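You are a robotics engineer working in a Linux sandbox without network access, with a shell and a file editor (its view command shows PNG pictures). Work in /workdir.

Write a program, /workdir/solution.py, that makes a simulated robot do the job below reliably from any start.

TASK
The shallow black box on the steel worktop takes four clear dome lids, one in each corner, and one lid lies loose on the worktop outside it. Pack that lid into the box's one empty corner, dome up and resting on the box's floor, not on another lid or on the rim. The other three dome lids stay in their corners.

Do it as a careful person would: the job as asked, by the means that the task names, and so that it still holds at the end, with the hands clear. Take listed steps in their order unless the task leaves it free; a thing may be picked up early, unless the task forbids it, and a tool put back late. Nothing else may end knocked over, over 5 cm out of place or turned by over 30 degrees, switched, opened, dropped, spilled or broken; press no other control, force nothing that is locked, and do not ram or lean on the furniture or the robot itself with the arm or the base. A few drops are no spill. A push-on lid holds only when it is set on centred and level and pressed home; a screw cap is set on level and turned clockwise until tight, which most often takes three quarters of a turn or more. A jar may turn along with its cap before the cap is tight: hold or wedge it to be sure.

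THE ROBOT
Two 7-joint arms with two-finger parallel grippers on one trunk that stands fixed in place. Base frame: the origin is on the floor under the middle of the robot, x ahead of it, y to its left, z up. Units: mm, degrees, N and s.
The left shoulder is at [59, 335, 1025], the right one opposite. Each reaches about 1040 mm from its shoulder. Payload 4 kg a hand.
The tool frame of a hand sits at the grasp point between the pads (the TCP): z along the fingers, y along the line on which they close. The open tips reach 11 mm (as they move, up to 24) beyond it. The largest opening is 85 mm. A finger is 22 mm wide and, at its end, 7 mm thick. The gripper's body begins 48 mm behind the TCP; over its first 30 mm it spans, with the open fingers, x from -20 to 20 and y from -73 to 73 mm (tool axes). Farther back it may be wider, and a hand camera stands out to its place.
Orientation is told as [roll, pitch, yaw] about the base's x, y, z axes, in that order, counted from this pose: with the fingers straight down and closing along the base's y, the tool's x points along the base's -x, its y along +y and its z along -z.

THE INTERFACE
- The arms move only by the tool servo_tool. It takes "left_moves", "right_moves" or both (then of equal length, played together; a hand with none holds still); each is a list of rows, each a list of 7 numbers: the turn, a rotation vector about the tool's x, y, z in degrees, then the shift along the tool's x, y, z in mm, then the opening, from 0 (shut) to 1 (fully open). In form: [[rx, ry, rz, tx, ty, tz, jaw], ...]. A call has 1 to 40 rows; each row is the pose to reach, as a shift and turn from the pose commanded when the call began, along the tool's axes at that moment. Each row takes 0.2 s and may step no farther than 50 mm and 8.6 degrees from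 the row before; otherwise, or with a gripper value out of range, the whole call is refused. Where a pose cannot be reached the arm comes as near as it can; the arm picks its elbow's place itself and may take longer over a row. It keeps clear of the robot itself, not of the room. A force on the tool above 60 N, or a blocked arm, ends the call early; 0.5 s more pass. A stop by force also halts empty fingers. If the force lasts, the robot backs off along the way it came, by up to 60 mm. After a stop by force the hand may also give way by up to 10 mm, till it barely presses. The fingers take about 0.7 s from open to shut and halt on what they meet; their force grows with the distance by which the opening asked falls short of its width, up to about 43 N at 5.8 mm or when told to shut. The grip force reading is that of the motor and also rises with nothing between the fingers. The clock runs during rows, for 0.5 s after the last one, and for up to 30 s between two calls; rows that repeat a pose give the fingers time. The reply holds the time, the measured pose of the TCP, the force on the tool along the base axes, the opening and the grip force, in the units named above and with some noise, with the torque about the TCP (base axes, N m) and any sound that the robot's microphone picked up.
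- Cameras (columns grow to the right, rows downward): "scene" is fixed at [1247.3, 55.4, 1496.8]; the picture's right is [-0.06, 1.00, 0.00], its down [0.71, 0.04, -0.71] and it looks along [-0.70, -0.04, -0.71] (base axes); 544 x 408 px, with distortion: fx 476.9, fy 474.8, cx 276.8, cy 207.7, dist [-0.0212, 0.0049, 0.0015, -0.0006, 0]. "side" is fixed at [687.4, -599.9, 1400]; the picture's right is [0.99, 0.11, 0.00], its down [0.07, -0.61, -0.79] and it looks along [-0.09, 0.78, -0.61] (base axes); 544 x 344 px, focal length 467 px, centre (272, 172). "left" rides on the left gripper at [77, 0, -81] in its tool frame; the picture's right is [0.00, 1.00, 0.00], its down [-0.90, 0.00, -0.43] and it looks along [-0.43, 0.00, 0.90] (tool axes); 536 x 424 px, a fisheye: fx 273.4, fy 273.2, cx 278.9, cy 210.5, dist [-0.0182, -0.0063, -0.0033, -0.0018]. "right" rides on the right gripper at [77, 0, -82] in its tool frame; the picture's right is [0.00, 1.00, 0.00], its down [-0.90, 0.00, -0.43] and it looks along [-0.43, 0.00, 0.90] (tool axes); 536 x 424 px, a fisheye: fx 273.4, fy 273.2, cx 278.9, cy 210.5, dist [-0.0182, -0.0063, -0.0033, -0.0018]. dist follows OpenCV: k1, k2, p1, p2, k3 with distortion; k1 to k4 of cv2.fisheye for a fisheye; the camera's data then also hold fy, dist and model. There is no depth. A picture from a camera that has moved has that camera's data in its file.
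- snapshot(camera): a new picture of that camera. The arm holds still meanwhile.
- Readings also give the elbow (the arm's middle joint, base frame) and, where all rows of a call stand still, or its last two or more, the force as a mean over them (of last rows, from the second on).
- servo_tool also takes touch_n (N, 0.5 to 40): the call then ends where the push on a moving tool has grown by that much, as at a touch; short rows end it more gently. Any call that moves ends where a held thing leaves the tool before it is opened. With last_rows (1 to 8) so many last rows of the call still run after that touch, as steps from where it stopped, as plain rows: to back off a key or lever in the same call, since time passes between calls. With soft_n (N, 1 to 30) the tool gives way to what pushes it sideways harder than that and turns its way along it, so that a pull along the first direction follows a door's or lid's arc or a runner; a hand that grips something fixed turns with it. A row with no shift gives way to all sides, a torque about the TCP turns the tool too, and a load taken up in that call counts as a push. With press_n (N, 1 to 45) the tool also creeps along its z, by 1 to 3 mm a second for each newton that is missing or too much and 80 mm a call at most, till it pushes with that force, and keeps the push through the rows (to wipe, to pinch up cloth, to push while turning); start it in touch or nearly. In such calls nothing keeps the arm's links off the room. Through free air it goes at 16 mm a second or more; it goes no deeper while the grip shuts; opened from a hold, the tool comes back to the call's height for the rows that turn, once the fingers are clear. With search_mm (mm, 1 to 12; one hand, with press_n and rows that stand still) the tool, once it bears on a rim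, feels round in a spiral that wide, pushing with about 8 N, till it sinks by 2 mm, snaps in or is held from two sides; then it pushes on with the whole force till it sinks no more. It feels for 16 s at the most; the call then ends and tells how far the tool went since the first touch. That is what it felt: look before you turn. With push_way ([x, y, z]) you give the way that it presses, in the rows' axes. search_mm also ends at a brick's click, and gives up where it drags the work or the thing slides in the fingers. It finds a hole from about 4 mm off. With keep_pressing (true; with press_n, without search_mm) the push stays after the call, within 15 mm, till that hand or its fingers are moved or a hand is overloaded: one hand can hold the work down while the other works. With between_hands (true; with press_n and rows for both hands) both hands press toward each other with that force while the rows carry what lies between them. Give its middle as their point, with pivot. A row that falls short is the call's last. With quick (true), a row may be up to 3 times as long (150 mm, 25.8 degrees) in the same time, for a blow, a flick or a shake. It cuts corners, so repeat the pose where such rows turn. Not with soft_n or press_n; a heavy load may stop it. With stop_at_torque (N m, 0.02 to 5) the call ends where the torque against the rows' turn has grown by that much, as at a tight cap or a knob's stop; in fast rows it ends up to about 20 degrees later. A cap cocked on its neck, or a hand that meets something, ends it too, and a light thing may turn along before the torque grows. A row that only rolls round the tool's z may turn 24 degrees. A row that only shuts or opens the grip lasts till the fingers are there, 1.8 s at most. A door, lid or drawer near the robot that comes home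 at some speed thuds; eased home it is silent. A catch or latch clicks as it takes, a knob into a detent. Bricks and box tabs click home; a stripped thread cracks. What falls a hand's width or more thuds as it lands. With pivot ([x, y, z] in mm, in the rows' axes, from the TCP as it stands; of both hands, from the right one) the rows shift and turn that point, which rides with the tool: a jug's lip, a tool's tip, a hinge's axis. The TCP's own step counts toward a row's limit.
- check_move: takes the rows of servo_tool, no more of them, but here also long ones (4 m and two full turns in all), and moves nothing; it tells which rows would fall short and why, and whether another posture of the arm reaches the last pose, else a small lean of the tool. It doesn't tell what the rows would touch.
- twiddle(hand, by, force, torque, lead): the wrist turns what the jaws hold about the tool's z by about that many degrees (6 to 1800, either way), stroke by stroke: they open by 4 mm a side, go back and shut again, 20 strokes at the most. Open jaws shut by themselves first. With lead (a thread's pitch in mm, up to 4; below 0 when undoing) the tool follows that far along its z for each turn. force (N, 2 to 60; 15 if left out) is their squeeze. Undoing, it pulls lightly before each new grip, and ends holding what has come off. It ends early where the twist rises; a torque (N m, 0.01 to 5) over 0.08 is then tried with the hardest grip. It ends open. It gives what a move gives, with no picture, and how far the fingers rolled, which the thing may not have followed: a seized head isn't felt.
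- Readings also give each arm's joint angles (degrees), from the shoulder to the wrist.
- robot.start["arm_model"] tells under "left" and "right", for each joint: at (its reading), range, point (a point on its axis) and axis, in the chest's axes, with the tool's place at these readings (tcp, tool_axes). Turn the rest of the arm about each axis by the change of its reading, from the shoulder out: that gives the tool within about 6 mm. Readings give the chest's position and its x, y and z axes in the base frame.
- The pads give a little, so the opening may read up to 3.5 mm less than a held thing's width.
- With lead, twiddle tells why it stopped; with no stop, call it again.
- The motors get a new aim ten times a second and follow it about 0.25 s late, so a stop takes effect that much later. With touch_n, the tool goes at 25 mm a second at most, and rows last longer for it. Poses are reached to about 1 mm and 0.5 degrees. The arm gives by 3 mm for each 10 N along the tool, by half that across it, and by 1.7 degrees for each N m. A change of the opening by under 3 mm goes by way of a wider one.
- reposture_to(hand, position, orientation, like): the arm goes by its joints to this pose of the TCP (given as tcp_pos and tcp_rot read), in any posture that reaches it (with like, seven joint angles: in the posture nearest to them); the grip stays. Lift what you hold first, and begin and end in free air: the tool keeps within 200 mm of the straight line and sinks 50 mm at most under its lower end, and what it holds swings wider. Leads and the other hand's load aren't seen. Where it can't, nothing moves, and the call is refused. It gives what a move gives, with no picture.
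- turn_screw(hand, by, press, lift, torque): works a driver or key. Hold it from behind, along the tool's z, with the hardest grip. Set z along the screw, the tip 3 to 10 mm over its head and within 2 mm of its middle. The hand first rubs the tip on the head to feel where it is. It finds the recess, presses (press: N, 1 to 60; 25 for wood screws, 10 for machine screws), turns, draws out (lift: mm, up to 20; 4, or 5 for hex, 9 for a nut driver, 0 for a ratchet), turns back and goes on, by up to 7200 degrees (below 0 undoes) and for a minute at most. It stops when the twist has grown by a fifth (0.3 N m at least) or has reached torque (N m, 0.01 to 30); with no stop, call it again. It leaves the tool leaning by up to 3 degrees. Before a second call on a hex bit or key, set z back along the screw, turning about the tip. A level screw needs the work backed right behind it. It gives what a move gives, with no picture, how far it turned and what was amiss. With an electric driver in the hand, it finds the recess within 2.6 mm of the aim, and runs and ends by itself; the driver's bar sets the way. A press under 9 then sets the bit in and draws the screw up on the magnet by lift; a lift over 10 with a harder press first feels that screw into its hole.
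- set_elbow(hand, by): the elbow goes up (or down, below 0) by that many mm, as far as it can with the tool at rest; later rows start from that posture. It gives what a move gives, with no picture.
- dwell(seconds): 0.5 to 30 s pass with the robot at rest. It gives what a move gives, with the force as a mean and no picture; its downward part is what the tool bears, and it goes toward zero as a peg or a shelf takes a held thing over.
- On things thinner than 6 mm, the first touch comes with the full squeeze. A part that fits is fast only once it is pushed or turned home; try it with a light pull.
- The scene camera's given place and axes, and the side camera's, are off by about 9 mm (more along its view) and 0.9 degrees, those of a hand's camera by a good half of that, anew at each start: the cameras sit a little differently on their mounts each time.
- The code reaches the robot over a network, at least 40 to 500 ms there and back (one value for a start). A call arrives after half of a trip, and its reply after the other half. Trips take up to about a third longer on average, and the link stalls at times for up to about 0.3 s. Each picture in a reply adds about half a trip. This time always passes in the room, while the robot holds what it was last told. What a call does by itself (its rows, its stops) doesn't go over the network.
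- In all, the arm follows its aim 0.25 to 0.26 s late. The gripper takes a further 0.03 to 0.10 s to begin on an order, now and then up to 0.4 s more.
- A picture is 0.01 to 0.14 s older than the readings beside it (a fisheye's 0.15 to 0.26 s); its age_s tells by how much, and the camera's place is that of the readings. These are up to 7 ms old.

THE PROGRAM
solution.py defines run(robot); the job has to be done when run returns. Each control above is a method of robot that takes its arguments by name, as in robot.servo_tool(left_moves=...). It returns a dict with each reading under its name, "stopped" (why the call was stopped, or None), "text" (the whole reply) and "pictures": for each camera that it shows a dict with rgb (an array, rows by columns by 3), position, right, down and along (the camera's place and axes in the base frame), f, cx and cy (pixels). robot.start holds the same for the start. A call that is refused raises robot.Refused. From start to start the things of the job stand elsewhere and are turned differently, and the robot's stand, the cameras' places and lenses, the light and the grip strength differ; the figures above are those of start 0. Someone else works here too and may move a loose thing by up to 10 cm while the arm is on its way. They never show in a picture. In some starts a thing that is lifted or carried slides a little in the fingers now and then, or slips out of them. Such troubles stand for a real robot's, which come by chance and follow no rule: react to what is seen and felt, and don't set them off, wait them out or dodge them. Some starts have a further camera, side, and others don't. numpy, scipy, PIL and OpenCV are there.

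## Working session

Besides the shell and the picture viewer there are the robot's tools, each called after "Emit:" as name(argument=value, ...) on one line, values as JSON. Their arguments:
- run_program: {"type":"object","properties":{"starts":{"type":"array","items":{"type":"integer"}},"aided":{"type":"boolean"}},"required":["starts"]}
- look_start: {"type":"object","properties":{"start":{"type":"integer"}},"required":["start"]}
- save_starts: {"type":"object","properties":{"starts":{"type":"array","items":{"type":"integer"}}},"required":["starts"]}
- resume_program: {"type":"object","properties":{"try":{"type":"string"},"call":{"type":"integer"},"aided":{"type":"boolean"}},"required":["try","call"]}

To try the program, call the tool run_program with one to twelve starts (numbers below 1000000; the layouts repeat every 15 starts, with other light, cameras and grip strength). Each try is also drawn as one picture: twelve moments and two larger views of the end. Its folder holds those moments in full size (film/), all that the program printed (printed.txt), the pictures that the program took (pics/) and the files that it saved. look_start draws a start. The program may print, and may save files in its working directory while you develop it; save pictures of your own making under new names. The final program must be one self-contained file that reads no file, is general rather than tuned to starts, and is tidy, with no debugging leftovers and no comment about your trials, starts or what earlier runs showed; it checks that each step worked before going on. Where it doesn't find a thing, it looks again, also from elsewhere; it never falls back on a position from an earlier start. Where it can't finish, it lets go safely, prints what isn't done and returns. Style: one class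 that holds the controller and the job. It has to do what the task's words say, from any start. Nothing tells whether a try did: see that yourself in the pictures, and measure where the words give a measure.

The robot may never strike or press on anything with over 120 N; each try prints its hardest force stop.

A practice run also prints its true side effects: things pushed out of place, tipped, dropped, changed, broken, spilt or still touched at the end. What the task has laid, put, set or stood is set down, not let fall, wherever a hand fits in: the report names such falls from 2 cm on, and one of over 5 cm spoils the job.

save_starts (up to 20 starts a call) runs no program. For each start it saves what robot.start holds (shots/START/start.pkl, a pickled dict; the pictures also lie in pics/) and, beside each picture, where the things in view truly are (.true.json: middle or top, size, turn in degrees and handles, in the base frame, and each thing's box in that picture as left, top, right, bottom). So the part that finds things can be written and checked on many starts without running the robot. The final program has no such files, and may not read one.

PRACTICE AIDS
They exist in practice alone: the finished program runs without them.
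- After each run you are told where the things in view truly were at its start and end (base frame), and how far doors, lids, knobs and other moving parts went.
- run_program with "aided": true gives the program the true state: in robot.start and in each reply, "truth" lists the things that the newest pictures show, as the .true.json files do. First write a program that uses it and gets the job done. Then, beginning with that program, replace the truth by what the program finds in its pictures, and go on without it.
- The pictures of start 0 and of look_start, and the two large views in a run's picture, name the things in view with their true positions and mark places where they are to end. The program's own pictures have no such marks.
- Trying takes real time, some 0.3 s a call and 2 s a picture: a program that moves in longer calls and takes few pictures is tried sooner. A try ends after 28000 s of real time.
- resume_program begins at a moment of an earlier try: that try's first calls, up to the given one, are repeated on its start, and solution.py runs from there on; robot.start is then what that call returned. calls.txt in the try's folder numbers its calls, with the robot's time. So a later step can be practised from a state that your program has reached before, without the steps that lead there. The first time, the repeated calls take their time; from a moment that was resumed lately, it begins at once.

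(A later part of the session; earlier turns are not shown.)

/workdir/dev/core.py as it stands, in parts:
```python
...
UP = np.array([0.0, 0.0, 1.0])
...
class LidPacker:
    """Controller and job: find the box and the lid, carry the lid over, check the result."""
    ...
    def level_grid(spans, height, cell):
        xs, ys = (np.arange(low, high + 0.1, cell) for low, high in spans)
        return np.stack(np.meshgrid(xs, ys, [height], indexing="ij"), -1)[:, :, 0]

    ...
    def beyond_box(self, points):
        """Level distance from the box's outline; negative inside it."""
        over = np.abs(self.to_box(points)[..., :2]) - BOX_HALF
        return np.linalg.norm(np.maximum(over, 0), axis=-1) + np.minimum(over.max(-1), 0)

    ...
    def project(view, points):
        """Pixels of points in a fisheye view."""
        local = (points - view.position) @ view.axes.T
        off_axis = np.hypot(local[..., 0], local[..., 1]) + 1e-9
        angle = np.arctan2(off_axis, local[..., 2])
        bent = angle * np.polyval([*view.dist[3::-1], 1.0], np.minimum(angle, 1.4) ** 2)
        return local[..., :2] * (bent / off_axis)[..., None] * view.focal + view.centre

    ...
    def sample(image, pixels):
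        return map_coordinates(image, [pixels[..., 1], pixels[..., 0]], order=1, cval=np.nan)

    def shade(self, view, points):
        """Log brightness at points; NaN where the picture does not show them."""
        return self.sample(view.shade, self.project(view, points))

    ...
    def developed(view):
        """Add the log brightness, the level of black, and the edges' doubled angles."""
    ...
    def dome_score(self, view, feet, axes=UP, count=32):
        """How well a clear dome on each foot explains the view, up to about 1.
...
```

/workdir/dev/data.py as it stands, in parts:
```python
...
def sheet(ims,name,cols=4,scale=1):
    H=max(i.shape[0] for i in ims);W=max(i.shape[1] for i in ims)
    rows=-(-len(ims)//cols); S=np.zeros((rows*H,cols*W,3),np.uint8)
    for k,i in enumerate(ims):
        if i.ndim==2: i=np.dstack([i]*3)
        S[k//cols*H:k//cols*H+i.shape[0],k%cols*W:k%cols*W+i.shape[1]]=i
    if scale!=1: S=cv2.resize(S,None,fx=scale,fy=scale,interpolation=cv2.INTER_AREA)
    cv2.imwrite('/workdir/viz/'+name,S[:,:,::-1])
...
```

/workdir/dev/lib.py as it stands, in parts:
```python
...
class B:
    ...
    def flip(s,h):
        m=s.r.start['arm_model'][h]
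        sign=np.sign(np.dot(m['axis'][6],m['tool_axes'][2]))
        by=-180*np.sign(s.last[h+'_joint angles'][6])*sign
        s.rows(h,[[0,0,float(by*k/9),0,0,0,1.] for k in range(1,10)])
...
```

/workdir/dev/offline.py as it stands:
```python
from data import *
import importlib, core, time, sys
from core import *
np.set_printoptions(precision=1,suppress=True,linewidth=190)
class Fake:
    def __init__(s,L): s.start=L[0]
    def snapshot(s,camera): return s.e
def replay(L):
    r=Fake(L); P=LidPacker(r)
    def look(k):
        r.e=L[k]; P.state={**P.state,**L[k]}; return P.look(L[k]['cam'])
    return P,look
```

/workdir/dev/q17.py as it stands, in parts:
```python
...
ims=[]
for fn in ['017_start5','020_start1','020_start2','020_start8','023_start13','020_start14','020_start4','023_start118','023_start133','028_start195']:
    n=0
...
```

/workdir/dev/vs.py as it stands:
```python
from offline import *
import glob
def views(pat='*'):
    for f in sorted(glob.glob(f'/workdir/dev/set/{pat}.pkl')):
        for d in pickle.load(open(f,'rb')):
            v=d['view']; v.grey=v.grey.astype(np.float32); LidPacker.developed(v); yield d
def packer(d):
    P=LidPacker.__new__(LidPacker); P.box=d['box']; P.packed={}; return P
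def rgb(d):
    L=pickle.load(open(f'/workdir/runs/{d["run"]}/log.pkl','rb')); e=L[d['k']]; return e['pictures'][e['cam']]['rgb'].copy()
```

View /workdir/viz/flip.png

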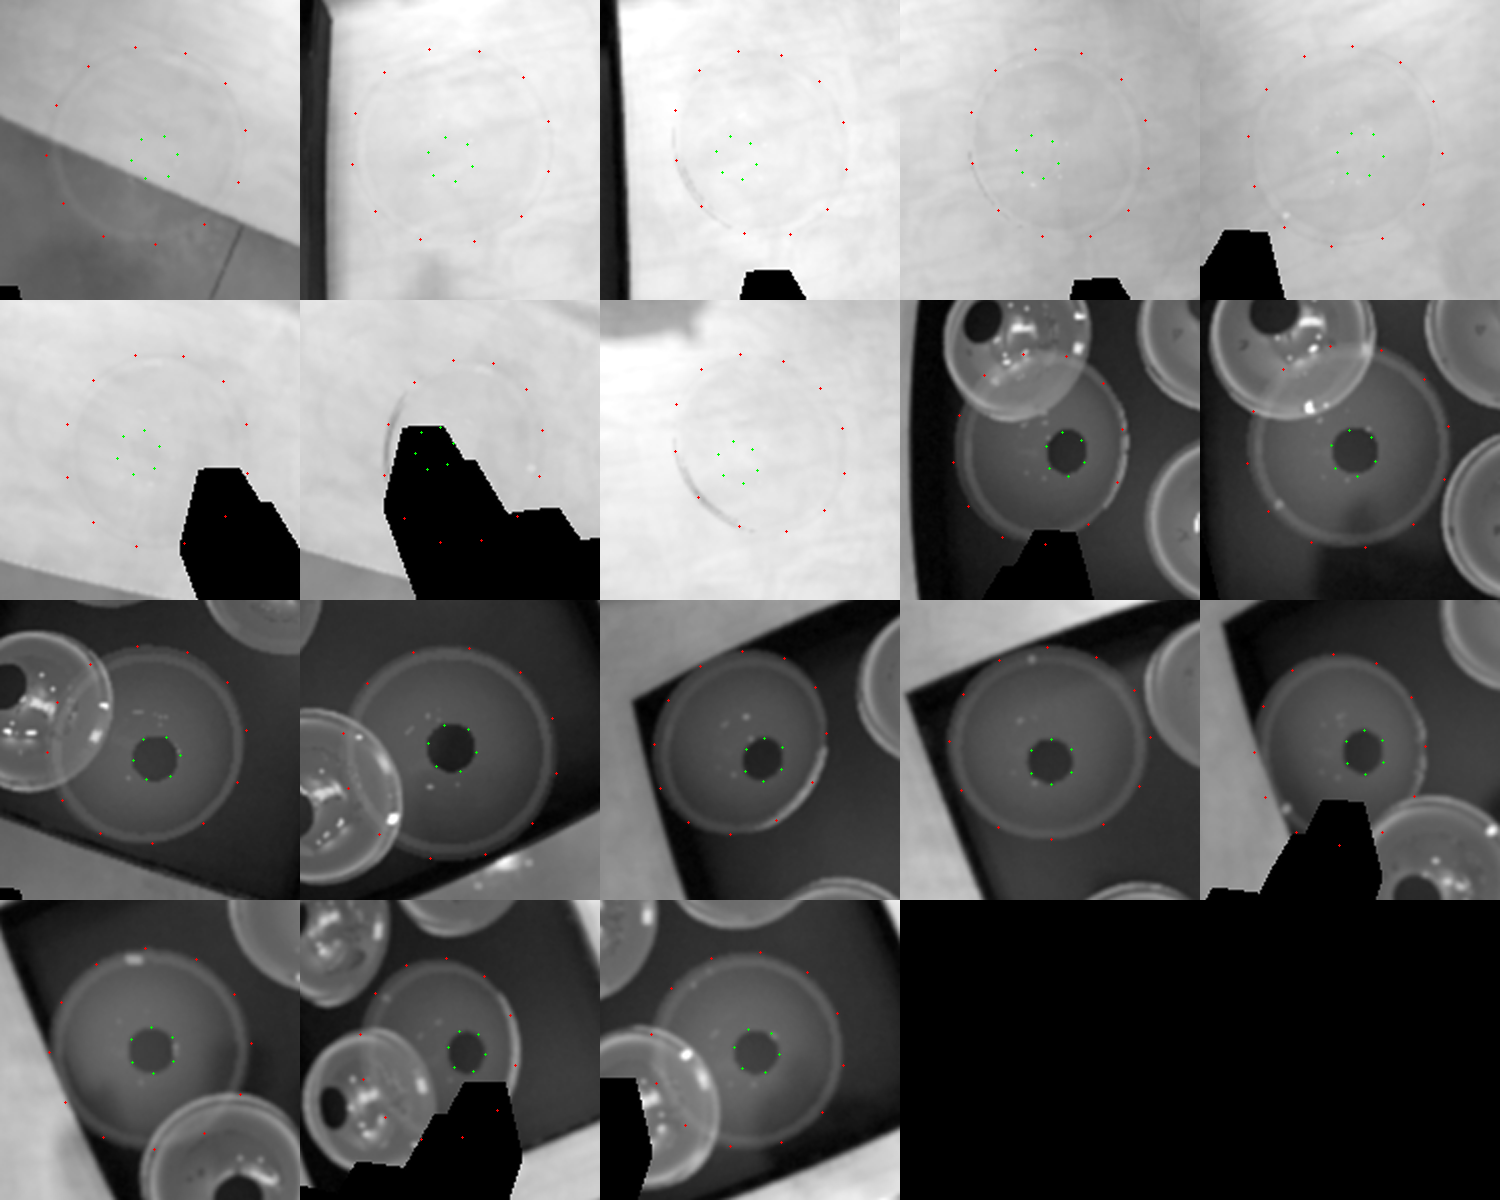

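```bash
cd /workdir/dev; cat > q18.py <<'EOF'
from vs import *
import os
ims=[]
for fn in ['017_start5','020_start1','020_start2','020_start8','023_start13','015_start12','015_start19','015_start4']:
    n=0; c=None
    for d in views(fn):
        F=[t for t in d['lids'] if t['tilt']>150]
        if F: c=np.array(F[0]['centre'])
        if c is None: continue
        P=packer(d); v=d['view']; px=P.project(v,c)
        e=v.position-c; ang=np.degrees(np.arctan2(np.hypot(*e[:2]),e[2]))
        if not(60<px[0]<480 and 30<px[1]<330) or ang<25 or np.isnan(P.sample(v.grey,px[None])[0]): continue
        s=int(70*273/np.linalg.norm(e))
        g=np.nan_to_num(v.grey); g=cv2.copyMakeBorder(g,120,120,120,120,0); x,y=np.round(px).astype(int)+120
        g=g[y-s:y+s,x-s:x+s]; m=np.median(g); g=(128+(g/m-1)*700).clip(0,255).astype(np.uint8)
        im=cv2.cvtColor(cv2.resize(g,(240,240),interpolation=cv2.INTER_CUBIC),cv2.COLOR_GRAY2RGB)
        sc=P.dome_score(v,(c+22*UP)[None],-UP)[0]
        cv2.putText(im,f"{fn[4:]} {ang:.0f}deg {np.linalg.norm(e):.0f} s{sc:.2f}",(2,12),0,.42,(255,0,0))
        ims.append(im); n+=1
        if n==4: break
sheet(ims,'flip.png',6)
EOF
python3 q18.py
```

```text
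(no output)
```

View /workdir/viz/flip.png

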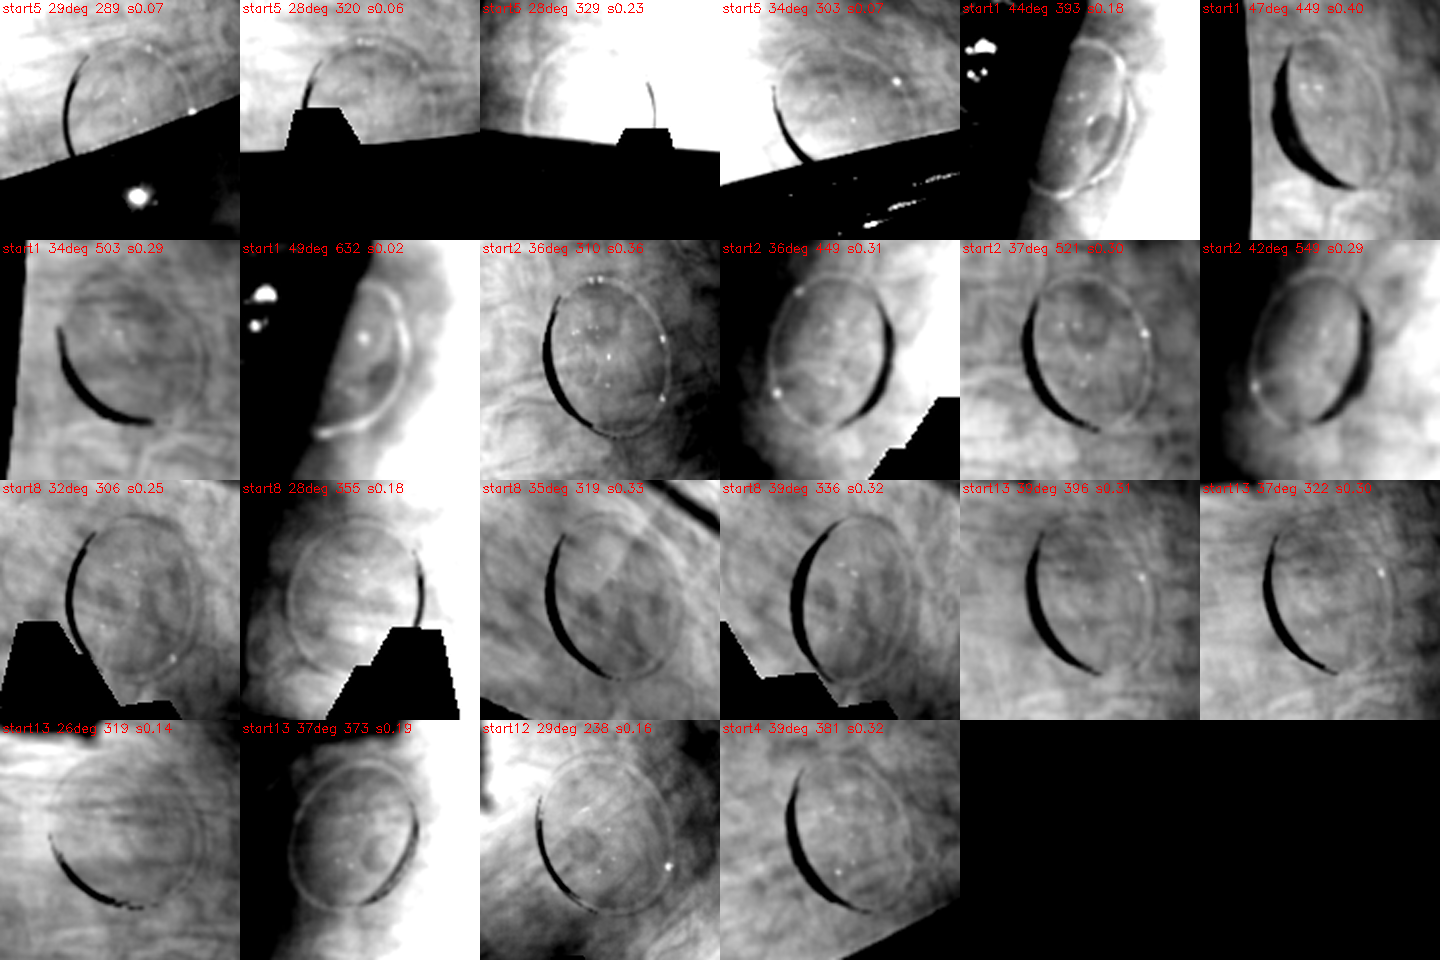

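```bash
cd /workdir/dev; cat > q19.py <<'EOF'
from vs import *
from multiprocessing import Pool
import os
def ring_score(P,view,centres,R=(39.5,43,46.5),scale=0.008,n=48):
    a=np.arange(n)*2*np.pi/n; spokes=np.c_[np.cos(a),np.sin(a),0*a]
    inside,band,outside=(P.shade(view,centres[:,None]+r*spokes) for r in R)
    fit=((band-np.maximum(inside,outside))/scale).clip(0,1)
    return np.nansum(fit,1)/np.maximum(np.isfinite(fit).sum(1),.7*n)
VAR=[((39.5,42.7,46),.008),((39,42.5,46.5),.008),((39,42.5,46.5),.004),((38.5,42,46),.008),((39,43,47),.015)]
def one(fn):
    V=list(views(fn)); out=[]; flip=None; m=0
    for i,d in enumerate(V):
        P=packer(d); v=d['view']
        F=[t for t in d['lids'] if t['tilt']>150]
        if F: flip=np.array(F[0]['centre'])+22*UP
        if i and d['op']>84.5 and abs(d['tcp'][2]-970)<4 and abs(V[i-1]['tcp'][2]-970)<4 and 80<np.linalg.norm(d['tcp']-V[i-1]['tcp'])<100 and d['k']==V[i-1]['k']+1:
            m+=1
            if m>4: break
            vs=[V[i-1]['view'],v]; place=(vs[0].position+vs[1].position)/2
            C=P.level_grid(np.add.outer(place[:2],[-140,140]),844.,2.0).reshape(-1,3)
            C[:,2]+=3*(P.beyond_box(C)<0)
            s=f"{d['run']} {d['k']} "; near=flip is not None and np.abs(flip-place)[:2].max()<135
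            s+=('FLIP'+('box' if flip[2]>845 else 'top') if near else 'none')
            for R,sc in VAR:
                S=np.array([ring_score(P,w,C,R,sc) for w in vs]); T=S.mean(0); b=T.argmax()
                s+=f" | {T[b]:.2f}"
                if near:
                    far=np.linalg.norm((C-flip)[:,:2],axis=1)>12
                    s+=f" e{np.linalg.norm((C[b]-flip)[:2]):.0f} bg{T[far].max():.2f}"
            out.append(s)
    return out
if __name__=='__main__':
    with Pool(2) as p: R=[r for o in p.imap(one,[f[:-4] for f in sorted(os.listdir('set')) if f>='017']) for r in o]
    print(*[r for r in R if 'FLIP' in r],sep='\n')
    N=[r for r in R if 'none' in r]; print(len(N)); print(*sorted(N,key=lambda r:-float(r.split('|')[2]))[:12],sep='\n')
EOF
time python3 q19.py
```

```text
Still running in the background as job /tmp/bash_jobs.1000/331b83657b0e (pid 6818).
```

```bash
cat /tmp/bash_jobs.1000/331b83657b0e/stdout /tmp/bash_jobs.1000/331b83657b0e/stderr
```

```text
020_start1 16 FLIPtop | 0.36 e133 bg0.36 | 0.41 e133 bg0.41 | 0.42 e133 bg0.42 | 0.43 e133 bg0.43 | 0.33 e133 bg0.33
020_start14 18 FLIPbox | 0.40 e3 bg0.34 | 0.44 e5 bg0.38 | 0.44 e5 bg0.39 | 0.51 e3 bg0.39 | 0.41 e5 bg0.37
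020_start4 13 FLIPbox | 0.40 e3 bg0.38 | 0.43 e1 bg0.39 | 0.43 e1 bg0.40 | 0.50 e4 bg0.40 | 0.42 e3 bg0.36
020_start4 23 FLIPbox | 0.45 e3 bg0.38 | 0.49 e3 bg0.41 | 0.49 e3 bg0.42 | 0.53 e3 bg0.42 | 0.47 e5 bg0.35
020_start8 12 FLIPtop | 0.33 e238 bg0.33 | 0.34 e240 bg0.34 | 0.37 e5 bg0.35 | 0.37 e238 bg0.37 | 0.34 e238 bg0.34
023_start118 13 FLIPbox | 0.41 e4 bg0.38 | 0.44 e4 bg0.41 | 0.44 e4 bg0.42 | 0.50 e3 bg0.40 | 0.41 e4 bg0.38
023_start118 23 FLIPbox | 0.41 e6 bg0.36 | 0.43 e3 bg0.41 | 0.43 e3 bg0.42 | 0.50 e4 bg0.37 | 0.42 e6 bg0.42
023_start118 56 FLIPbox | 0.39 e5 bg0.33 | 0.44 e5 bg0.36 | 0.44 e5 bg0.37 | 0.49 e3 bg0.37 | 0.41 e4 bg0.36
028_start195 12 FLIPbox | 0.45 e4 bg0.34 | 0.52 e4 bg0.35 | 0.52 e4 bg0.36 | 0.53 e4 bg0.36 | 0.46 e4 bg0.36
028_start195 17 FLIPbox | 0.37 e6 bg0.33 | 0.42 e6 bg0.36 | 0.42 e6 bg0.36 | 0.44 e4 bg0.36 | 0.42 e5 bg0.35
153
020_start11 22 none | 0.50 | 0.54 | 0.54 | 0.53 | 0.50
020_start11 31 none | 0.49 | 0.52 | 0.56 | 0.50 | 0.43
020_start1 24 none | 0.43 | 0.50 | 0.54 | 0.46 | 0.49
020_start11 12 none | 0.40 | 0.49 | 0.49 | 0.46 | 0.45
020_start8 31 none | 0.44 | 0.48 | 0.53 | 0.46 | 0.45
028_start195 25 none | 0.45 | 0.48 | 0.52 | 0.41 | 0.44
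020_start14 26 none | 0.40 | 0.45 | 0.50 | 0.42 | 0.38
022_start14 22 none | 0.46 | 0.45 | 0.46 | 0.46 | 0.42
020_start5 17 none | 0.41 | 0.44 | 0.45 | 0.47 | 0.41
020_start13 19 none | 0.39 | 0.43 | 0.43 | 0.42 | 0.45
020_start5 10 none | 0.38 | 0.43 | 0.45 | 0.41 | 0.37
024_start13 11 none | 0.41 | 0.42 | 0.42 | 0.38 | 0.40

real	10m37.449s
user	17m44.803s
sys	2m30.782s
```

```bash
cd /workdir/dev; cat > q20.py <<'EOF'
from vs import *
import os
# collect pairs once (grey only)
pairs=[]
for fn in [f[:-4] for f in sorted(os.listdir('set')) if f>='015']:
    V=pickle.load(open(f'set/{fn}.pkl','rb')); flip=None; m=0
    for i,d in enumerate(V):
        F=[t for t in d['lids'] if t['tilt']>150]
        if F: flip=np.array(F[0]['centre'])+22*UP
        if i and d['op']>84.5 and abs(d['tcp'][2]-970)<4 and abs(V[i-1]['tcp'][2]-970)<4 and 80<np.linalg.norm(d['tcp']-V[i-1]['tcp'])<100 and d['k']==V[i-1]['k']+1:
            vs=[V[i-1]['view'],d['view']]; place=(vs[0].position+vs[1].position)/2
            near=flip is not None and np.abs(flip-place)[:2].max()<135
            m+=1
            if m>4 and not near: continue
            pairs.append(dict(run=fn,k=d['k'],views=vs,place=place,flip=flip if near else None,box=d['box'],lids=d['lids']))
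pickle.dump(pairs,open('pairs.pkl','wb')); print(len(pairs),sum(p['flip'] is not None for p in pairs))
import matplotlib
EOF
python3 q20.py 2>&1 | tail -3; cat > q21.py <<'EOF'
from vs import *
pairs=pickle.load(open('pairs.pkl','rb'))
np.set_printoptions(precision=0,linewidth=220)
R=np.arange(34,50.1,1); print(' '*28,R)
for p in pairs:
    if p['flip'] is None: continue
    P=packer(p)
    for v in p['views']:
        v.grey=v.grey.astype(np.float32); P.developed(v)
        a=np.arange(90)*2*np.pi/90; sp=np.c_[np.cos(a),np.sin(a),0*a]
        S=np.array([P.shade(v,p['flip']+r*sp) for r in R]); S=S-np.nanmean(S[:3],0)
        print(p['run'].ljust(14),p['k'],p['flip'][2],np.nanmedian(S,1)*1000)
EOF
python3 q21.py 2>/dev/null
```

```text
  File "/workdir/dev/q20.py", line 17, in <module>
    import matplotlib
ModuleNotFoundError: No module named 'matplotlib'
                             [34. 35. 36. 37. 38. 39. 40. 41. 42. 43. 44. 45. 46. 47. 48. 49. 50.]
020_start1     16 844.0 [ 2. -0. -2. -2.  5. 13. 19. 18. 10.  5.  5. 15. 24. 32. 34. 30. 27.]
020_start1     16 844.0 [-1. -0.  1.  1.  0. -2. -4. -5. -3. -7. -8.  3. 19. 27. 29. 26. 25.]
020_start14    18 847.0 [  -2.    0.    2.   -0.  -25.  -61.  -88. -107.  -70.  -42.  -16. -103. -318. -342. -504. -552. -551.]
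020_start14    18 847.0 [  12.   -2.   -9.   -6.   28.  101.  176.  192.  139.    7. -121. -263. -366. -414. -423. -434. -438.]
020_start14    30 847.0 [   4.   -2.   -3.    3.   26.   31.  -10.    9.   61.   59.  -41. -198. -370. -395. -404. -402. -409.]
020_start14    30 847.0 [   9.    0.  -10.   -2.   56.  161.  205.  184.  126.  -14. -123. -162. -243. -325. -351. -350. -337.]
020_start2     37 844.0 [ 4.  0. -4. -8. -5.  6. 16. 19. 10. -0.  8. 21. 31. 33. 32. 35. 34.]
020_start2     37 844.0 [ 3. -0. -1.  2.  7. 16. 18. 16.  6. -3.  2. 13. 21. 23. 23. 24. 25.]
020_start4     13 847.0 [  10.   -1.  -10.  -12.  -17.  -36.  -54.   -5.   97.   44. -109. -206. -412. -549. -580. -570. -546.]
020_start4     13 847.0 [  19.   -2.  -19.  -28.   21.   86.  121.  107.   96.  -29. -181. -370. -429. -455. -458. -471. -475.]
020_start4     23 847.0 [  15.   -1.  -13.  -13.   36.  149.  237.  170.   91.  -43. -183. -351. -420. -457. -448. -447. -432.]
020_start4     23 847.0 [   7.   -0.   -8.   -7.   33.   53.   67.  102.  120.   48.  -61. -226. -472. -630. -632. -618. -605.]
020_start8     12 844.0 [ 3. -0. -3. -2.  2.  5.  9. 11.  9.  2.  3. 15. 25. 28. 29. 34. 37.]
020_start8     12 844.0 [  0.  -0.  -0.  -0.   2.   2.   3.  -0.  -8. -12. -12.  -8.   1.  11.  16.  20.  18.]
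023_start118   13 847.0 [  10.   -1.   -9.    7.   57.   37.   10.   63.   39.  -70. -222. -477. -672. -659. -627. -610. -566.]
023_start118   13 847.0 [  14.   -5.   -9.   -1.   55.  100.  105.  115.  102.  -35. -166. -296. -364. -349. -337. -331. -323.]
023_start118   23 847.0 [  12.    0.  -13.   -3.  -25.  -57.  -77.  -13.   48.  -53. -216. -472. -620. -661. -687. -731. -718.]
023_start118   23 847.0 [  10.   -4.   -9.   14.   86.  105.   98.  117.   77.  -50. -166. -312. -428. -415. -364. -357. -345.]
023_start118   56 847.0 [  10.    1.  -12.    4.  -11.  -48.  -53.   36.   49.  -77. -227. -463. -631. -687. -719. -702. -692.]
023_start118   56 847.0 [  12.   -4.   -9.   -5.   48.  109.  118.  131.   91.  -28. -167. -296. -342. -353. -344. -322. -321.]
023_start133   29 847.0 [   2.   -5.    2.   43.  114.  128.  119.  116.  102.   20. -122. -274. -401. -425. -429. -388. -387.]
023_start133   29 847.0 [  16.   -1.  -14.   -5.   38.  108.  153.  140.   60.  -60. -235. -369. -485. -484. -492. -479. -452.]
023_start133   35 847.0 [   9.   -3.   -8.   -3.   48.  112.  122.  138.  124.   32.  -98. -250. -393. -436. -428. -423. -415.]
023_start133   35 847.0 [   5.   -2.   -4.    7.   51.  108.  141.  123.   69.  -19. -138. -274. -360. -397. -378. -358. -346.]
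023_start133   47 847.0 [  10.   -2.   -6.   10.   48.   60.   55.  103.  107.   62.  -54. -257. -492. -568. -635. -648. -645.]
023_start133   47 847.0 [  14.   -2.  -12.   -6.   35.  119.  150.  142.   88.  -22. -149. -283. -362. -382. -391. -392. -403.]
023_start133   53 847.0 [  17.   -2.  -15.   -2.   57.  113.  135.  126.   54.  -54. -187. -360. -494. -522. -521. -506. -508.]
023_start133   53 847.0 [   6.   -2.    1.   20.   38.  105.  109.   84.   54.  -26. -163. -307. -450. -532. -538. -523. -513.]
028_start195   12 847.0 [  -6.   -1.    8.   24.   18.   10.  -14.   20.    5.  -30. -153. -260. -301. -395. -583. -593. -600.]
028_start195   12 847.0 [  15.   -1.  -14.  -11.   29.   94.  150.  145.   82.  -46. -200. -350. -432. -457. -468. -471. -487.]
028_start195   17 847.0 [   3.   -2.   -3.    4.   36.   20.   28.   21.   46.  -32. -100. -224. -330. -396. -392. -404. -402.]
028_start195   17 847.0 [   2.   -3.    2.   37.   95.  126.  126.  116.   72.  -48. -139. -284. -453. -484. -500. -499. -495.]
028_start195   31 847.0 [  12.   -0.  -13.   -9.   33.   88.  124.  165.  118.    3. -130. -300. -402. -442. -453. -464. -464.]
028_start195   31 847.0 [   1.   -3.   -0.   18.   89.  140.  158.  124.   91.   -6. -172. -306. -429. -504. -514. -520. -523.]
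```

```bash
cd /workdir/dev; cat > q22.py <<'EOF'
from vs import *
from scipy.signal import fftconvolve
from multiprocessing import Pool
import warnings; warnings.simplefilter('ignore')
def ring_scores(P,view,grid,sig,R,eps):
    shade=P.shade(view,grid)
    xx,xy,yy=(gaussian_filter(shade,sig,o,truncate=3.0+(sig<9)*1) for o in((2,0),(1,1),(0,2)))
    bend=np.nan_to_num(xx-yy+2j*xy); bend/=np.abs(bend)+eps
    sp=P.level_grid([(-45,45)]*2,0,1.0)@[1,1j,0]
    ring=(abs(abs(sp)-R)<1)*np.exp(-2j*np.angle(sp))
    return -fftconvolve(bend,ring/np.abs(ring).sum(),'same').real
VAR=[(1.2,41.3,3e-4),(1.6,41.3,3e-4),(2.0,41.3,3e-4),(1.6,42,3e-4),(1.6,40.6,3e-4),(1.6,41.3,1e-3)]
def one(p):
    P=packer(p)
    for v in p['views']: v.grey=v.grey.astype(np.float32); v.shade=np.log(v.grey+8)
    G=P.level_grid(np.add.outer(p['place'][:2],[-185,185]),842.,1.0)
    s=f"{p['run']:13s} {p['k']:2d} "+('none' if p['flip'] is None else 'FLIP'+('box' if p['flip'][2]>845 else 'top'))
    for var in VAR:
        T=np.mean([ring_scores(P,v,G,*var) for v in p['views']],0).ravel(); C=G.reshape(-1,3); b=T.argmax()
        s+=f" | {T[b]:.2f}"
        if p['flip'] is not None:
            far=np.linalg.norm((C-p['flip'])[:,:2],axis=1)>15
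            s+=f" e{np.linalg.norm((C[b]-p['flip'])[:2]):.0f} bg{T[far].max():.2f}"
    if p['flip'] is None:
        t=min(p['lids'],key=lambda t:np.linalg.norm((t['centre']-C[b])[:2]),default=None)
        s+=f" | at {C[b][:2]} "+(f"lid {np.linalg.norm((t['centre']-C[b])[:2]):.0f} tilt {t['tilt']}" if t else '')
    return s
if __name__=='__main__':
    with Pool(2) as p: R=p.map(one,pickle.load(open('pairs.pkl','rb')))
    print(*[r for r in R if 'FLIP' in r],sep='\n')
    N=[r for r in R if 'none' in r]; print(len(N)); print(*sorted(N,key=lambda r:-float(r.split('|')[2]))[:14],sep='\n')
EOF
time python3 q22.py
```

```text
020_start1    16 FLIPtop | 0.37 e1 bg0.30 | 0.32 e111 bg0.32 | 0.32 e152 bg0.32 | 0.31 e111 bg0.31 | 0.40 e1 bg0.32 | 0.31 e111 bg0.31
020_start14   18 FLIPbox | 0.79 e2 bg0.29 | 0.80 e2 bg0.30 | 0.79 e2 bg0.35 | 0.79 e2 bg0.31 | 0.73 e2 bg0.31 | 0.79 e2 bg0.28
020_start14   30 FLIPbox | 0.79 e1 bg0.27 | 0.77 e1 bg0.32 | 0.76 e2 bg0.35 | 0.76 e2 bg0.32 | 0.73 e2 bg0.32 | 0.76 e1 bg0.30
020_start2    37 FLIPtop | 0.62 e1 bg0.26 | 0.56 e1 bg0.29 | 0.47 e1 bg0.34 | 0.27 e182 bg0.27 | 0.69 e1 bg0.29 | 0.48 e1 bg0.28
020_start4    13 FLIPbox | 0.88 e1 bg0.40 | 0.89 e1 bg0.37 | 0.88 e1 bg0.33 | 0.82 e1 bg0.34 | 0.84 e1 bg0.43 | 0.87 e1 bg0.36
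020_start4    23 FLIPbox | 0.81 e1 bg0.34 | 0.80 e1 bg0.36 | 0.78 e1 bg0.38 | 0.80 e1 bg0.35 | 0.78 e1 bg0.34 | 0.79 e1 bg0.35
020_start8    12 FLIPtop | 0.41 e202 bg0.41 | 0.38 e202 bg0.38 | 0.36 e203 bg0.36 | 0.28 e202 bg0.28 | 0.46 e204 bg0.46 | 0.38 e202 bg0.38
023_start118  13 FLIPbox | 0.98 e0 bg0.32 | 0.98 e0 bg0.38 | 0.98 e0 bg0.43 | 0.97 e0 bg0.33 | 0.94 e0 bg0.42 | 0.96 e0 bg0.34
023_start118  23 FLIPbox | 0.98 e1 bg0.33 | 0.98 e1 bg0.32 | 0.98 e1 bg0.34 | 0.96 e1 bg0.35 | 0.96 e1 bg0.33 | 0.96 e1 bg0.30
023_start118  56 FLIPbox | 0.97 e1 bg0.29 | 0.98 e1 bg0.31 | 0.98 e1 bg0.36 | 0.95 e1 bg0.32 | 0.95 e1 bg0.37 | 0.95 e1 bg0.28
023_start133  29 FLIPbox | 0.71 e0 bg0.32 | 0.70 e0 bg0.33 | 0.67 e1 bg0.37 | 0.71 e0 bg0.33 | 0.67 e0 bg0.33 | 0.68 e0 bg0.31
023_start133  35 FLIPbox | 0.87 e1 bg0.32 | 0.84 e1 bg0.35 | 0.80 e2 bg0.39 | 0.84 e2 bg0.36 | 0.83 e1 bg0.35 | 0.82 e1 bg0.34
023_start133  47 FLIPbox | 0.84 e1 bg0.32 | 0.83 e1 bg0.34 | 0.82 e1 bg0.37 | 0.83 e1 bg0.38 | 0.80 e1 bg0.33 | 0.82 e1 bg0.33
023_start133  53 FLIPbox | 0.93 e1 bg0.33 | 0.94 e1 bg0.35 | 0.93 e1 bg0.37 | 0.94 e1 bg0.34 | 0.91 e0 bg0.35 | 0.92 e1 bg0.33
028_start195  12 FLIPbox | 0.74 e1 bg0.29 | 0.74 e1 bg0.27 | 0.73 e1 bg0.28 | 0.73 e1 bg0.26 | 0.70 e1 bg0.32 | 0.72 e1 bg0.25
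028_start195  17 FLIPbox | 0.93 e1 bg0.29 | 0.93 e1 bg0.31 | 0.93 e1 bg0.32 | 0.93 e1 bg0.31 | 0.92 e2 bg0.31 | 0.91 e1 bg0.28
028_start195  31 FLIPbox | 0.82 e1 bg0.32 | 0.81 e1 bg0.35 | 0.80 e1 bg0.38 | 0.81 e1 bg0.34 | 0.80 e1 bg0.38 | 0.80 e1 bg0.33
153
024_start133  20 none | 0.61 | 0.66 | 0.71 | 0.64 | 0.63 | 0.62 | at [854.1 162.2] lid 7 tilt 35
020_start0    19 none | 0.55 | 0.63 | 0.68 | 0.60 | 0.63 | 0.60 | at [768.2  34.1] lid 7 tilt 34
020_start2    12 none | 0.51 | 0.63 | 0.65 | 0.47 | 0.68 | 0.60 | at [777.8 112.8] lid 7 tilt 29
020_start11   31 none | 0.60 | 0.62 | 0.58 | 0.72 | 0.49 | 0.50 | at [ 826.  -586.2] lid 769 tilt 0
020_start1    24 none | 0.57 | 0.60 | 0.60 | 0.69 | 0.48 | 0.48 | at [ 826.3 -585.1] lid 696 tilt 180
020_start8    31 none | 0.59 | 0.59 | 0.56 | 0.67 | 0.46 | 0.47 | at [ 825.7 -586. ] lid 330 tilt 180
024_start133  16 none | 0.54 | 0.58 | 0.61 | 0.54 | 0.56 | 0.53 | at [854.2 161.5] lid 7 tilt 35
020_start14   26 none | 0.57 | 0.57 | 0.54 | 0.68 | 0.51 | 0.46 | at [ 827.6 -586.3] lid 756 tilt 0
020_start5    24 none | 0.54 | 0.57 | 0.58 | 0.45 | 0.62 | 0.55 | at [827.  219.8] lid 13 tilt 31
028_start206  11 none | 0.52 | 0.56 | 0.58 | 0.49 | 0.61 | 0.51 | at [843.2  75.6] lid 8 tilt 0
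020_start13   12 none | 0.47 | 0.54 | 0.55 | 0.46 | 0.59 | 0.48 | at [862.3 129.8] lid 9 tilt 0
021_start5     5 none | 0.49 | 0.54 | 0.54 | 0.48 | 0.56 | 0.48 | at [ 850.4 -211.4] lid 8 tilt 0
022_start14   18 none | 0.46 | 0.54 | 0.59 | 0.52 | 0.50 | 0.49 | at [837.   42.7] lid 1 tilt 0
023_start13    9 none | 0.50 | 0.54 | 0.54 | 0.49 | 0.58 | 0.47 | at [ 779.2 -175.6] lid 9 tilt 0
real	1m31.666s
user	2m33.159s
sys	0m1.202s
```

```bash
cd /workdir/dev; cat > q23.py <<'EOF'
from vs import *
from scipy.signal import fftconvolve
from multiprocessing import Pool
import warnings; warnings.simplefilter('ignore')
sp=LidPacker.level_grid([(-48,48)]*2,0,1.0)@[1,1j,0]
def conv(f,R,w,k=2):
    ring=(abs(abs(sp)-R)<w)*np.exp(-1j*k*np.angle(sp)); return fftconvolve(f,ring/np.abs(ring).sum(),'same').real
def stats(P,v,G):
    shade=P.shade(v,G); out=[]
    def bend(sig,eps):
        xx,xy,yy=(gaussian_filter(shade,sig,o) for o in((2,0),(1,1),(0,2)))
        b=np.nan_to_num(xx-yy+2j*xy); return b/(np.abs(b)+eps)
    def grad(sig,eps):
        g=np.nan_to_num(gaussian_filter(shade,sig,(1,0))+1j*gaussian_filter(shade,sig,(0,1))); return (g/(np.abs(g)+eps))**2
    b=bend(1.3,3e-4)
    out.append(-conv(b,41,1))
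    out.append(-conv(b,40.8,1)+conv(b,44,1)*.6+conv(b,37.5,1)*.4)
    out.append(conv(b**2,41.5,3,4))
    out.append(conv(grad(1.0,1e-3),42,3.5))
    out.append(conv(grad(1.0,2e-3),42,3.5)-conv(b,41,1)*.5)
    return out
def one(fn):
    c=None; out=[]
    for d in views(fn):
        F=[t for t in d['lids'] if t['tilt']>150]
        if F: c=np.array(F[0]['centre'])
        if c is None: continue
        P=packer(d); v=d['view']; px=P.project(v,c)
        e=v.position-c; ang=np.degrees(np.arctan2(np.hypot(*e[:2]),e[2]))
        if not(60<px[0]<480 and 30<px[1]<330) or np.linalg.norm(e)>400 or np.isnan(P.sample(v.grey,px[None])[0]): continue
        G=P.level_grid(np.add.outer(c[:2],[-170,170]),842.,1.0); r=np.linalg.norm((G-c)[...,:2],axis=-1); out_=(P.beyond_box(G)>35)&(r>15)
        out.append((round(ang),f"{fn:12s} d{np.linalg.norm(e):.0f} "+' | '.join(f"{S[r<4].max():.2f} {S[out_].max():.2f}" for S in stats(P,v,G))))
    return out
if __name__=='__main__':
    with Pool(2) as p: R=sum(p.map(one,['017_start5','020_start1','020_start2','020_start8','023_start13','015_start12','015_start19','015_start4']),[])
    for r in sorted(R): print(*r)
EOF
time python3 q23.py
```

```text
6 015_start12  d217 0.76 0.37 | 1.41 0.43 | 0.36 0.26 | 0.19 0.36 | 0.53 0.42
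6 015_start4   d215 0.76 0.39 | 1.43 0.44 | 0.48 0.18 | 0.24 0.26 | 0.58 0.39
7 015_start19  d223 0.74 0.40 | 1.43 0.44 | 0.50 0.16 | 0.38 0.27 | 0.70 0.37
10 020_start2   d257 0.83 0.41 | 1.60 0.41 | 0.49 0.20 | 0.33 0.33 | 0.67 0.41
11 017_start5   d261 0.77 0.39 | 1.35 0.42 | 0.39 0.16 | 0.33 0.30 | 0.65 0.40
11 020_start1   d261 0.68 0.42 | 1.19 0.40 | 0.30 0.24 | 0.26 0.34 | 0.54 0.43
13 020_start2   d260 0.76 0.40 | 1.40 0.45 | 0.40 0.21 | 0.22 0.35 | 0.57 0.40
14 015_start4   d263 0.66 0.36 | 1.15 0.51 | 0.34 0.20 | 0.27 0.36 | 0.55 0.45
15 015_start12  d263 0.66 0.40 | 1.07 0.40 | 0.36 0.27 | 0.19 0.35 | 0.48 0.35
15 015_start19  d271 0.69 0.42 | 1.04 0.43 | 0.42 0.20 | 0.29 0.26 | 0.55 0.34
15 020_start8   d270 0.52 0.37 | 0.98 0.42 | 0.29 0.17 | 0.21 0.31 | 0.42 0.36
18 015_start12  d267 0.70 0.47 | 1.16 0.52 | 0.34 0.29 | 0.19 0.35 | 0.49 0.51
18 015_start19  d274 0.72 0.41 | 1.16 0.40 | 0.36 0.19 | 0.26 0.28 | 0.57 0.37
18 020_start1   d303 0.62 0.41 | 1.00 0.39 | 0.25 0.19 | 0.25 0.32 | 0.49 0.42
19 015_start4   d268 0.71 0.34 | 1.26 0.46 | 0.39 0.19 | 0.29 0.34 | 0.60 0.40
19 020_start1   d303 0.65 0.41 | 1.03 0.42 | 0.28 0.19 | 0.27 0.35 | 0.50 0.45
21 020_start2   d271 0.73 0.36 | 1.30 0.44 | 0.43 0.21 | 0.33 0.30 | 0.64 0.42
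23 020_start1   d277 0.32 0.44 | 0.72 0.45 | 0.25 0.24 | 0.30 0.32 | 0.41 0.52
25 023_start13  d283 0.31 0.42 | 0.53 0.47 | 0.32 0.27 | 0.33 0.39 | 0.40 0.50
26 023_start13  d319 0.18 0.45 | 0.57 0.38 | 0.28 0.31 | 0.26 0.45 | 0.29 0.53
26 023_start13  d320 0.16 0.40 | 0.50 0.39 | 0.29 0.31 | 0.27 0.40 | 0.29 0.50
27 017_start5   d292 0.63 0.38 | 1.03 0.43 | 0.42 0.24 | 0.42 0.37 | 0.70 0.45
28 017_start5   d320 0.27 0.34 | 0.50 0.44 | 0.20 0.16 | 0.13 0.26 | 0.23 0.36
28 017_start5   d322 0.28 0.37 | 0.53 0.47 | 0.21 0.15 | 0.16 0.25 | 0.26 0.37
28 017_start5   d329 0.36 0.40 | 0.60 0.46 | 0.30 0.23 | 0.31 0.33 | 0.45 0.41
28 017_start5   d331 0.32 0.37 | 0.49 0.42 | 0.26 0.19 | 0.26 0.33 | 0.39 0.43
28 020_start1   d290 0.33 0.49 | 0.68 0.43 | 0.33 0.26 | 0.36 0.28 | 0.44 0.45
28 020_start8   d355 0.27 0.35 | 0.51 0.39 | 0.32 0.16 | 0.28 0.27 | 0.38 0.33
29 015_start12  d238 0.43 0.41 | 0.81 0.51 | 0.41 0.27 | 0.36 0.33 | 0.53 0.41
29 017_start5   d289 0.23 0.35 | 0.40 0.39 | 0.36 0.16 | 0.25 0.34 | 0.32 0.38
29 020_start8   d353 0.26 0.35 | 0.49 0.40 | 0.36 0.17 | 0.29 0.26 | 0.38 0.34
32 020_start8   d306 0.49 0.42 | 0.84 0.38 | 0.35 0.20 | 0.36 0.34 | 0.53 0.37
34 017_start5   d303 0.36 0.42 | 0.63 0.48 | 0.30 0.24 | 0.34 0.29 | 0.49 0.45
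34 017_start5   d309 0.33 0.47 | 0.60 0.39 | 0.27 0.25 | 0.35 0.30 | 0.48 0.45
35 017_start5   d307 0.42 0.49 | 0.69 0.40 | 0.33 0.23 | 0.38 0.31 | 0.55 0.44
35 020_start8   d319 0.48 0.39 | 0.85 0.37 | 0.37 0.20 | 0.38 0.39 | 0.53 0.46
36 020_start2   d310 0.35 0.42 | 0.73 0.45 | 0.45 0.15 | 0.47 0.25 | 0.59 0.36
37 023_start13  d322 0.38 0.40 | 0.75 0.41 | 0.35 0.28 | 0.39 0.37 | 0.51 0.49
37 023_start13  d373 0.19 0.42 | 0.45 0.41 | 0.45 0.22 | 0.48 0.37 | 0.52 0.40
37 023_start13  d373 0.20 0.44 | 0.50 0.42 | 0.40 0.23 | 0.48 0.38 | 0.52 0.40
37 023_start13  d374 0.15 0.43 | 0.40 0.41 | 0.45 0.22 | 0.48 0.37 | 0.49 0.38
38 020_start2   d319 0.25 0.43 | 0.63 0.47 | 0.46 0.17 | 0.51 0.27 | 0.58 0.38
38 023_start13  d327 0.48 0.42 | 0.90 0.44 | 0.40 0.24 | 0.43 0.36 | 0.60 0.46
39 015_start4   d381 0.33 0.44 | 0.64 0.46 | 0.41 0.21 | 0.45 0.28 | 0.55 0.43
39 017_start5   d392 0.30 0.38 | 0.58 0.48 | 0.32 0.18 | 0.34 0.22 | 0.41 0.33
39 020_start2   d389 0.35 0.37 | 0.72 0.43 | 0.42 0.19 | 0.47 0.33 | 0.58 0.41
39 020_start8   d336 0.45 0.48 | 0.77 0.39 | 0.43 0.17 | 0.43 0.30 | 0.54 0.49
39 023_start13  d396 0.45 0.47 | 0.80 0.41 | 0.37 0.23 | 0.43 0.41 | 0.56 0.50
40 017_start5   d390 0.23 0.37 | 0.49 0.43 | 0.31 0.22 | 0.31 0.27 | 0.35 0.31
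41 020_start1   d341 0.28 0.45 | 0.58 0.40 | 0.39 0.23 | 0.43 0.31 | 0.48 0.43
41 020_start1   d342 0.30 0.42 | 0.63 0.43 | 0.39 0.23 | 0.47 0.32 | 0.53 0.46
42 020_start1   d342 0.34 0.40 | 0.69 0.37 | 0.41 0.23 | 0.46 0.31 | 0.53 0.44
44 020_start1   d393 0.45 0.40 | 0.37 0.38 | 0.35 0.21 | 0.50 0.35 | 0.66 0.40
44 020_start1   d393 0.49 0.40 | 0.65 0.40 | 0.41 0.22 | 0.51 0.37 | 0.67 0.42
48 017_start5   d382 0.40 0.39 | 0.63 0.53 | 0.36 0.20 | 0.53 0.34 | 0.63 0.42
48 017_start5   d387 0.41 0.44 | 0.61 0.43 | 0.34 0.22 | 0.52 0.36 | 0.62 0.42
49 017_start5   d390 0.43 0.38 | 0.64 0.40 | 0.38 0.19 | 0.57 0.34 | 0.64 0.41
real	0m22.802s
user	0m23.519s
sys	0m4.669s
```

```bash
cd /workdir/dev; python3 - <<'EOF'
s=open('q22.py').read()
a=s.index('def ring_scores'); b=s.index('def one')
s=s[:a]+'''def ring_scores(P,view,grid,sig,R,per):
    shade=P.shade(view,grid)
    xx,xy,yy=(gaussian_filter(shade,sig,o) for o in((2,0),(1,1),(0,2)))
    bend=np.nan_to_num(xx-yy+2j*xy); bend/=np.abs(bend)+3e-4
    sp=P.level_grid([(-48,48)]*2,0,1.0)@[1,1j,0]
    off=(abs(sp)-R)/per
    ring=(1-off**2)*np.exp(-off**2/2-2j*np.angle(sp))
    return -fftconvolve(bend,ring/np.abs(ring).sum(),'same').real
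VAR=[(1.3,40.8,1.6),(1.3,40.8,1.9),(1.3,41.3,1.9),(1.0,41,1.6),(1.6,41,1.9)]
'''+s[b:]
open('q24.py','w').write(s)
EOF
time python3 q24.py
```

```text
020_start1    16 FLIPtop | 0.39 e0 bg0.22 | 0.34 e0 bg0.23 | 0.23 e1 bg0.22 | 0.38 e0 bg0.20 | 0.26 e1 bg0.22
020_start14   18 FLIPbox | 0.46 e2 bg0.21 | 0.51 e2 bg0.25 | 0.56 e2 bg0.27 | 0.49 e2 bg0.23 | 0.53 e2 bg0.26
020_start14   30 FLIPbox | 0.49 e2 bg0.21 | 0.54 e2 bg0.24 | 0.59 e2 bg0.24 | 0.53 e2 bg0.23 | 0.55 e2 bg0.22
020_start2    37 FLIPtop | 0.61 e1 bg0.16 | 0.55 e1 bg0.18 | 0.44 e1 bg0.17 | 0.59 e1 bg0.16 | 0.50 e1 bg0.18
020_start4    13 FLIPbox | 0.59 e1 bg0.23 | 0.63 e1 bg0.27 | 0.66 e1 bg0.26 | 0.62 e1 bg0.25 | 0.65 e1 bg0.26
020_start4    23 FLIPbox | 0.51 e1 bg0.19 | 0.56 e1 bg0.20 | 0.62 e1 bg0.20 | 0.53 e1 bg0.20 | 0.59 e1 bg0.19
020_start8    12 FLIPtop | 0.38 e0 bg0.24 | 0.36 e0 bg0.28 | 0.27 e0 bg0.24 | 0.40 e0 bg0.24 | 0.29 e0 bg0.25
023_start118  13 FLIPbox | 0.56 e0 bg0.20 | 0.63 e0 bg0.23 | 0.66 e0 bg0.24 | 0.59 e0 bg0.24 | 0.64 e0 bg0.21
023_start118  23 FLIPbox | 0.57 e1 bg0.19 | 0.65 e1 bg0.21 | 0.67 e1 bg0.23 | 0.61 e1 bg0.20 | 0.65 e1 bg0.22
023_start118  56 FLIPbox | 0.58 e1 bg0.21 | 0.65 e1 bg0.23 | 0.67 e1 bg0.22 | 0.61 e1 bg0.23 | 0.65 e1 bg0.21
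023_start133  29 FLIPbox | 0.42 e0 bg0.16 | 0.46 e0 bg0.18 | 0.51 e0 bg0.18 | 0.45 e0 bg0.17 | 0.48 e0 bg0.18
023_start133  35 FLIPbox | 0.53 e0 bg0.22 | 0.57 e0 bg0.22 | 0.60 e1 bg0.21 | 0.56 e0 bg0.21 | 0.57 e1 bg0.19
023_start133  47 FLIPbox | 0.51 e2 bg0.17 | 0.57 e2 bg0.20 | 0.60 e1 bg0.21 | 0.54 e2 bg0.18 | 0.57 e2 bg0.20
023_start133  53 FLIPbox | 0.49 e0 bg0.17 | 0.57 e1 bg0.17 | 0.63 e1 bg0.16 | 0.51 e1 bg0.16 | 0.60 e0 bg0.18
028_start195  12 FLIPbox | 0.42 e1 bg0.20 | 0.48 e1 bg0.22 | 0.51 e1 bg0.21 | 0.45 e1 bg0.23 | 0.49 e1 bg0.20
028_start195  17 FLIPbox | 0.51 e2 bg0.17 | 0.59 e2 bg0.18 | 0.63 e2 bg0.16 | 0.53 e2 bg0.18 | 0.61 e2 bg0.17
028_start195  31 FLIPbox | 0.43 e1 bg0.14 | 0.51 e1 bg0.16 | 0.57 e1 bg0.18 | 0.46 e1 bg0.14 | 0.53 e1 bg0.16
153
020_start2    12 none | 0.39 | 0.40 | 0.32 | 0.33 | 0.38 | at [777.8 112.8] lid 7 tilt 29
020_start5    24 none | 0.36 | 0.40 | 0.39 | 0.36 | 0.40 | at [827.  219.8] lid 13 tilt 31
020_start0    19 none | 0.36 | 0.39 | 0.38 | 0.35 | 0.39 | at [768.2  34.1] lid 7 tilt 34
020_start2    25 none | 0.42 | 0.38 | 0.24 | 0.38 | 0.31 | at [754.1  25.7] lid 2 tilt 180
024_start133  20 none | 0.30 | 0.35 | 0.36 | 0.31 | 0.35 | at [853.1 162.2] lid 8 tilt 35
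024_start133  16 none | 0.29 | 0.33 | 0.33 | 0.30 | 0.32 | at [853.2 162.5] lid 8 tilt 35
020_start7    12 none | 0.30 | 0.31 | 0.27 | 0.29 | 0.29 | at [901.9  31.1] lid 11 tilt 28
022_start0    13 none | 0.27 | 0.31 | 0.32 | 0.26 | 0.32 | at [775.8  83.2] lid 11 tilt 27
023_start2    24 none | 0.29 | 0.31 | 0.28 | 0.26 | 0.30 | at [821.8 110.5] lid 7 tilt 27
019_start13   11 none | 0.25 | 0.28 | 0.27 | 0.28 | 0.25 | at [898.1 262.5] lid 15 tilt 0
022_start12    5 none | 0.28 | 0.28 | 0.25 | 0.28 | 0.26 | at [795.6  56. ] lid 9 tilt 0
021_start6     5 none | 0.25 | 0.27 | 0.23 | 0.23 | 0.25 | at [ 823.2 -266.7] lid 10 tilt 0
020_start11   12 none | 0.23 | 0.26 | 0.26 | 0.23 | 0.26 | at [886.1 196.5] lid 14 tilt 0
021_start1    10 none | 0.25 | 0.26 | 0.22 | 0.23 | 0.23 | at [824.6  -5.8] lid 9 tilt 0
real	1m35.474s
user	2m15.591s
sys	0m1.541s
```

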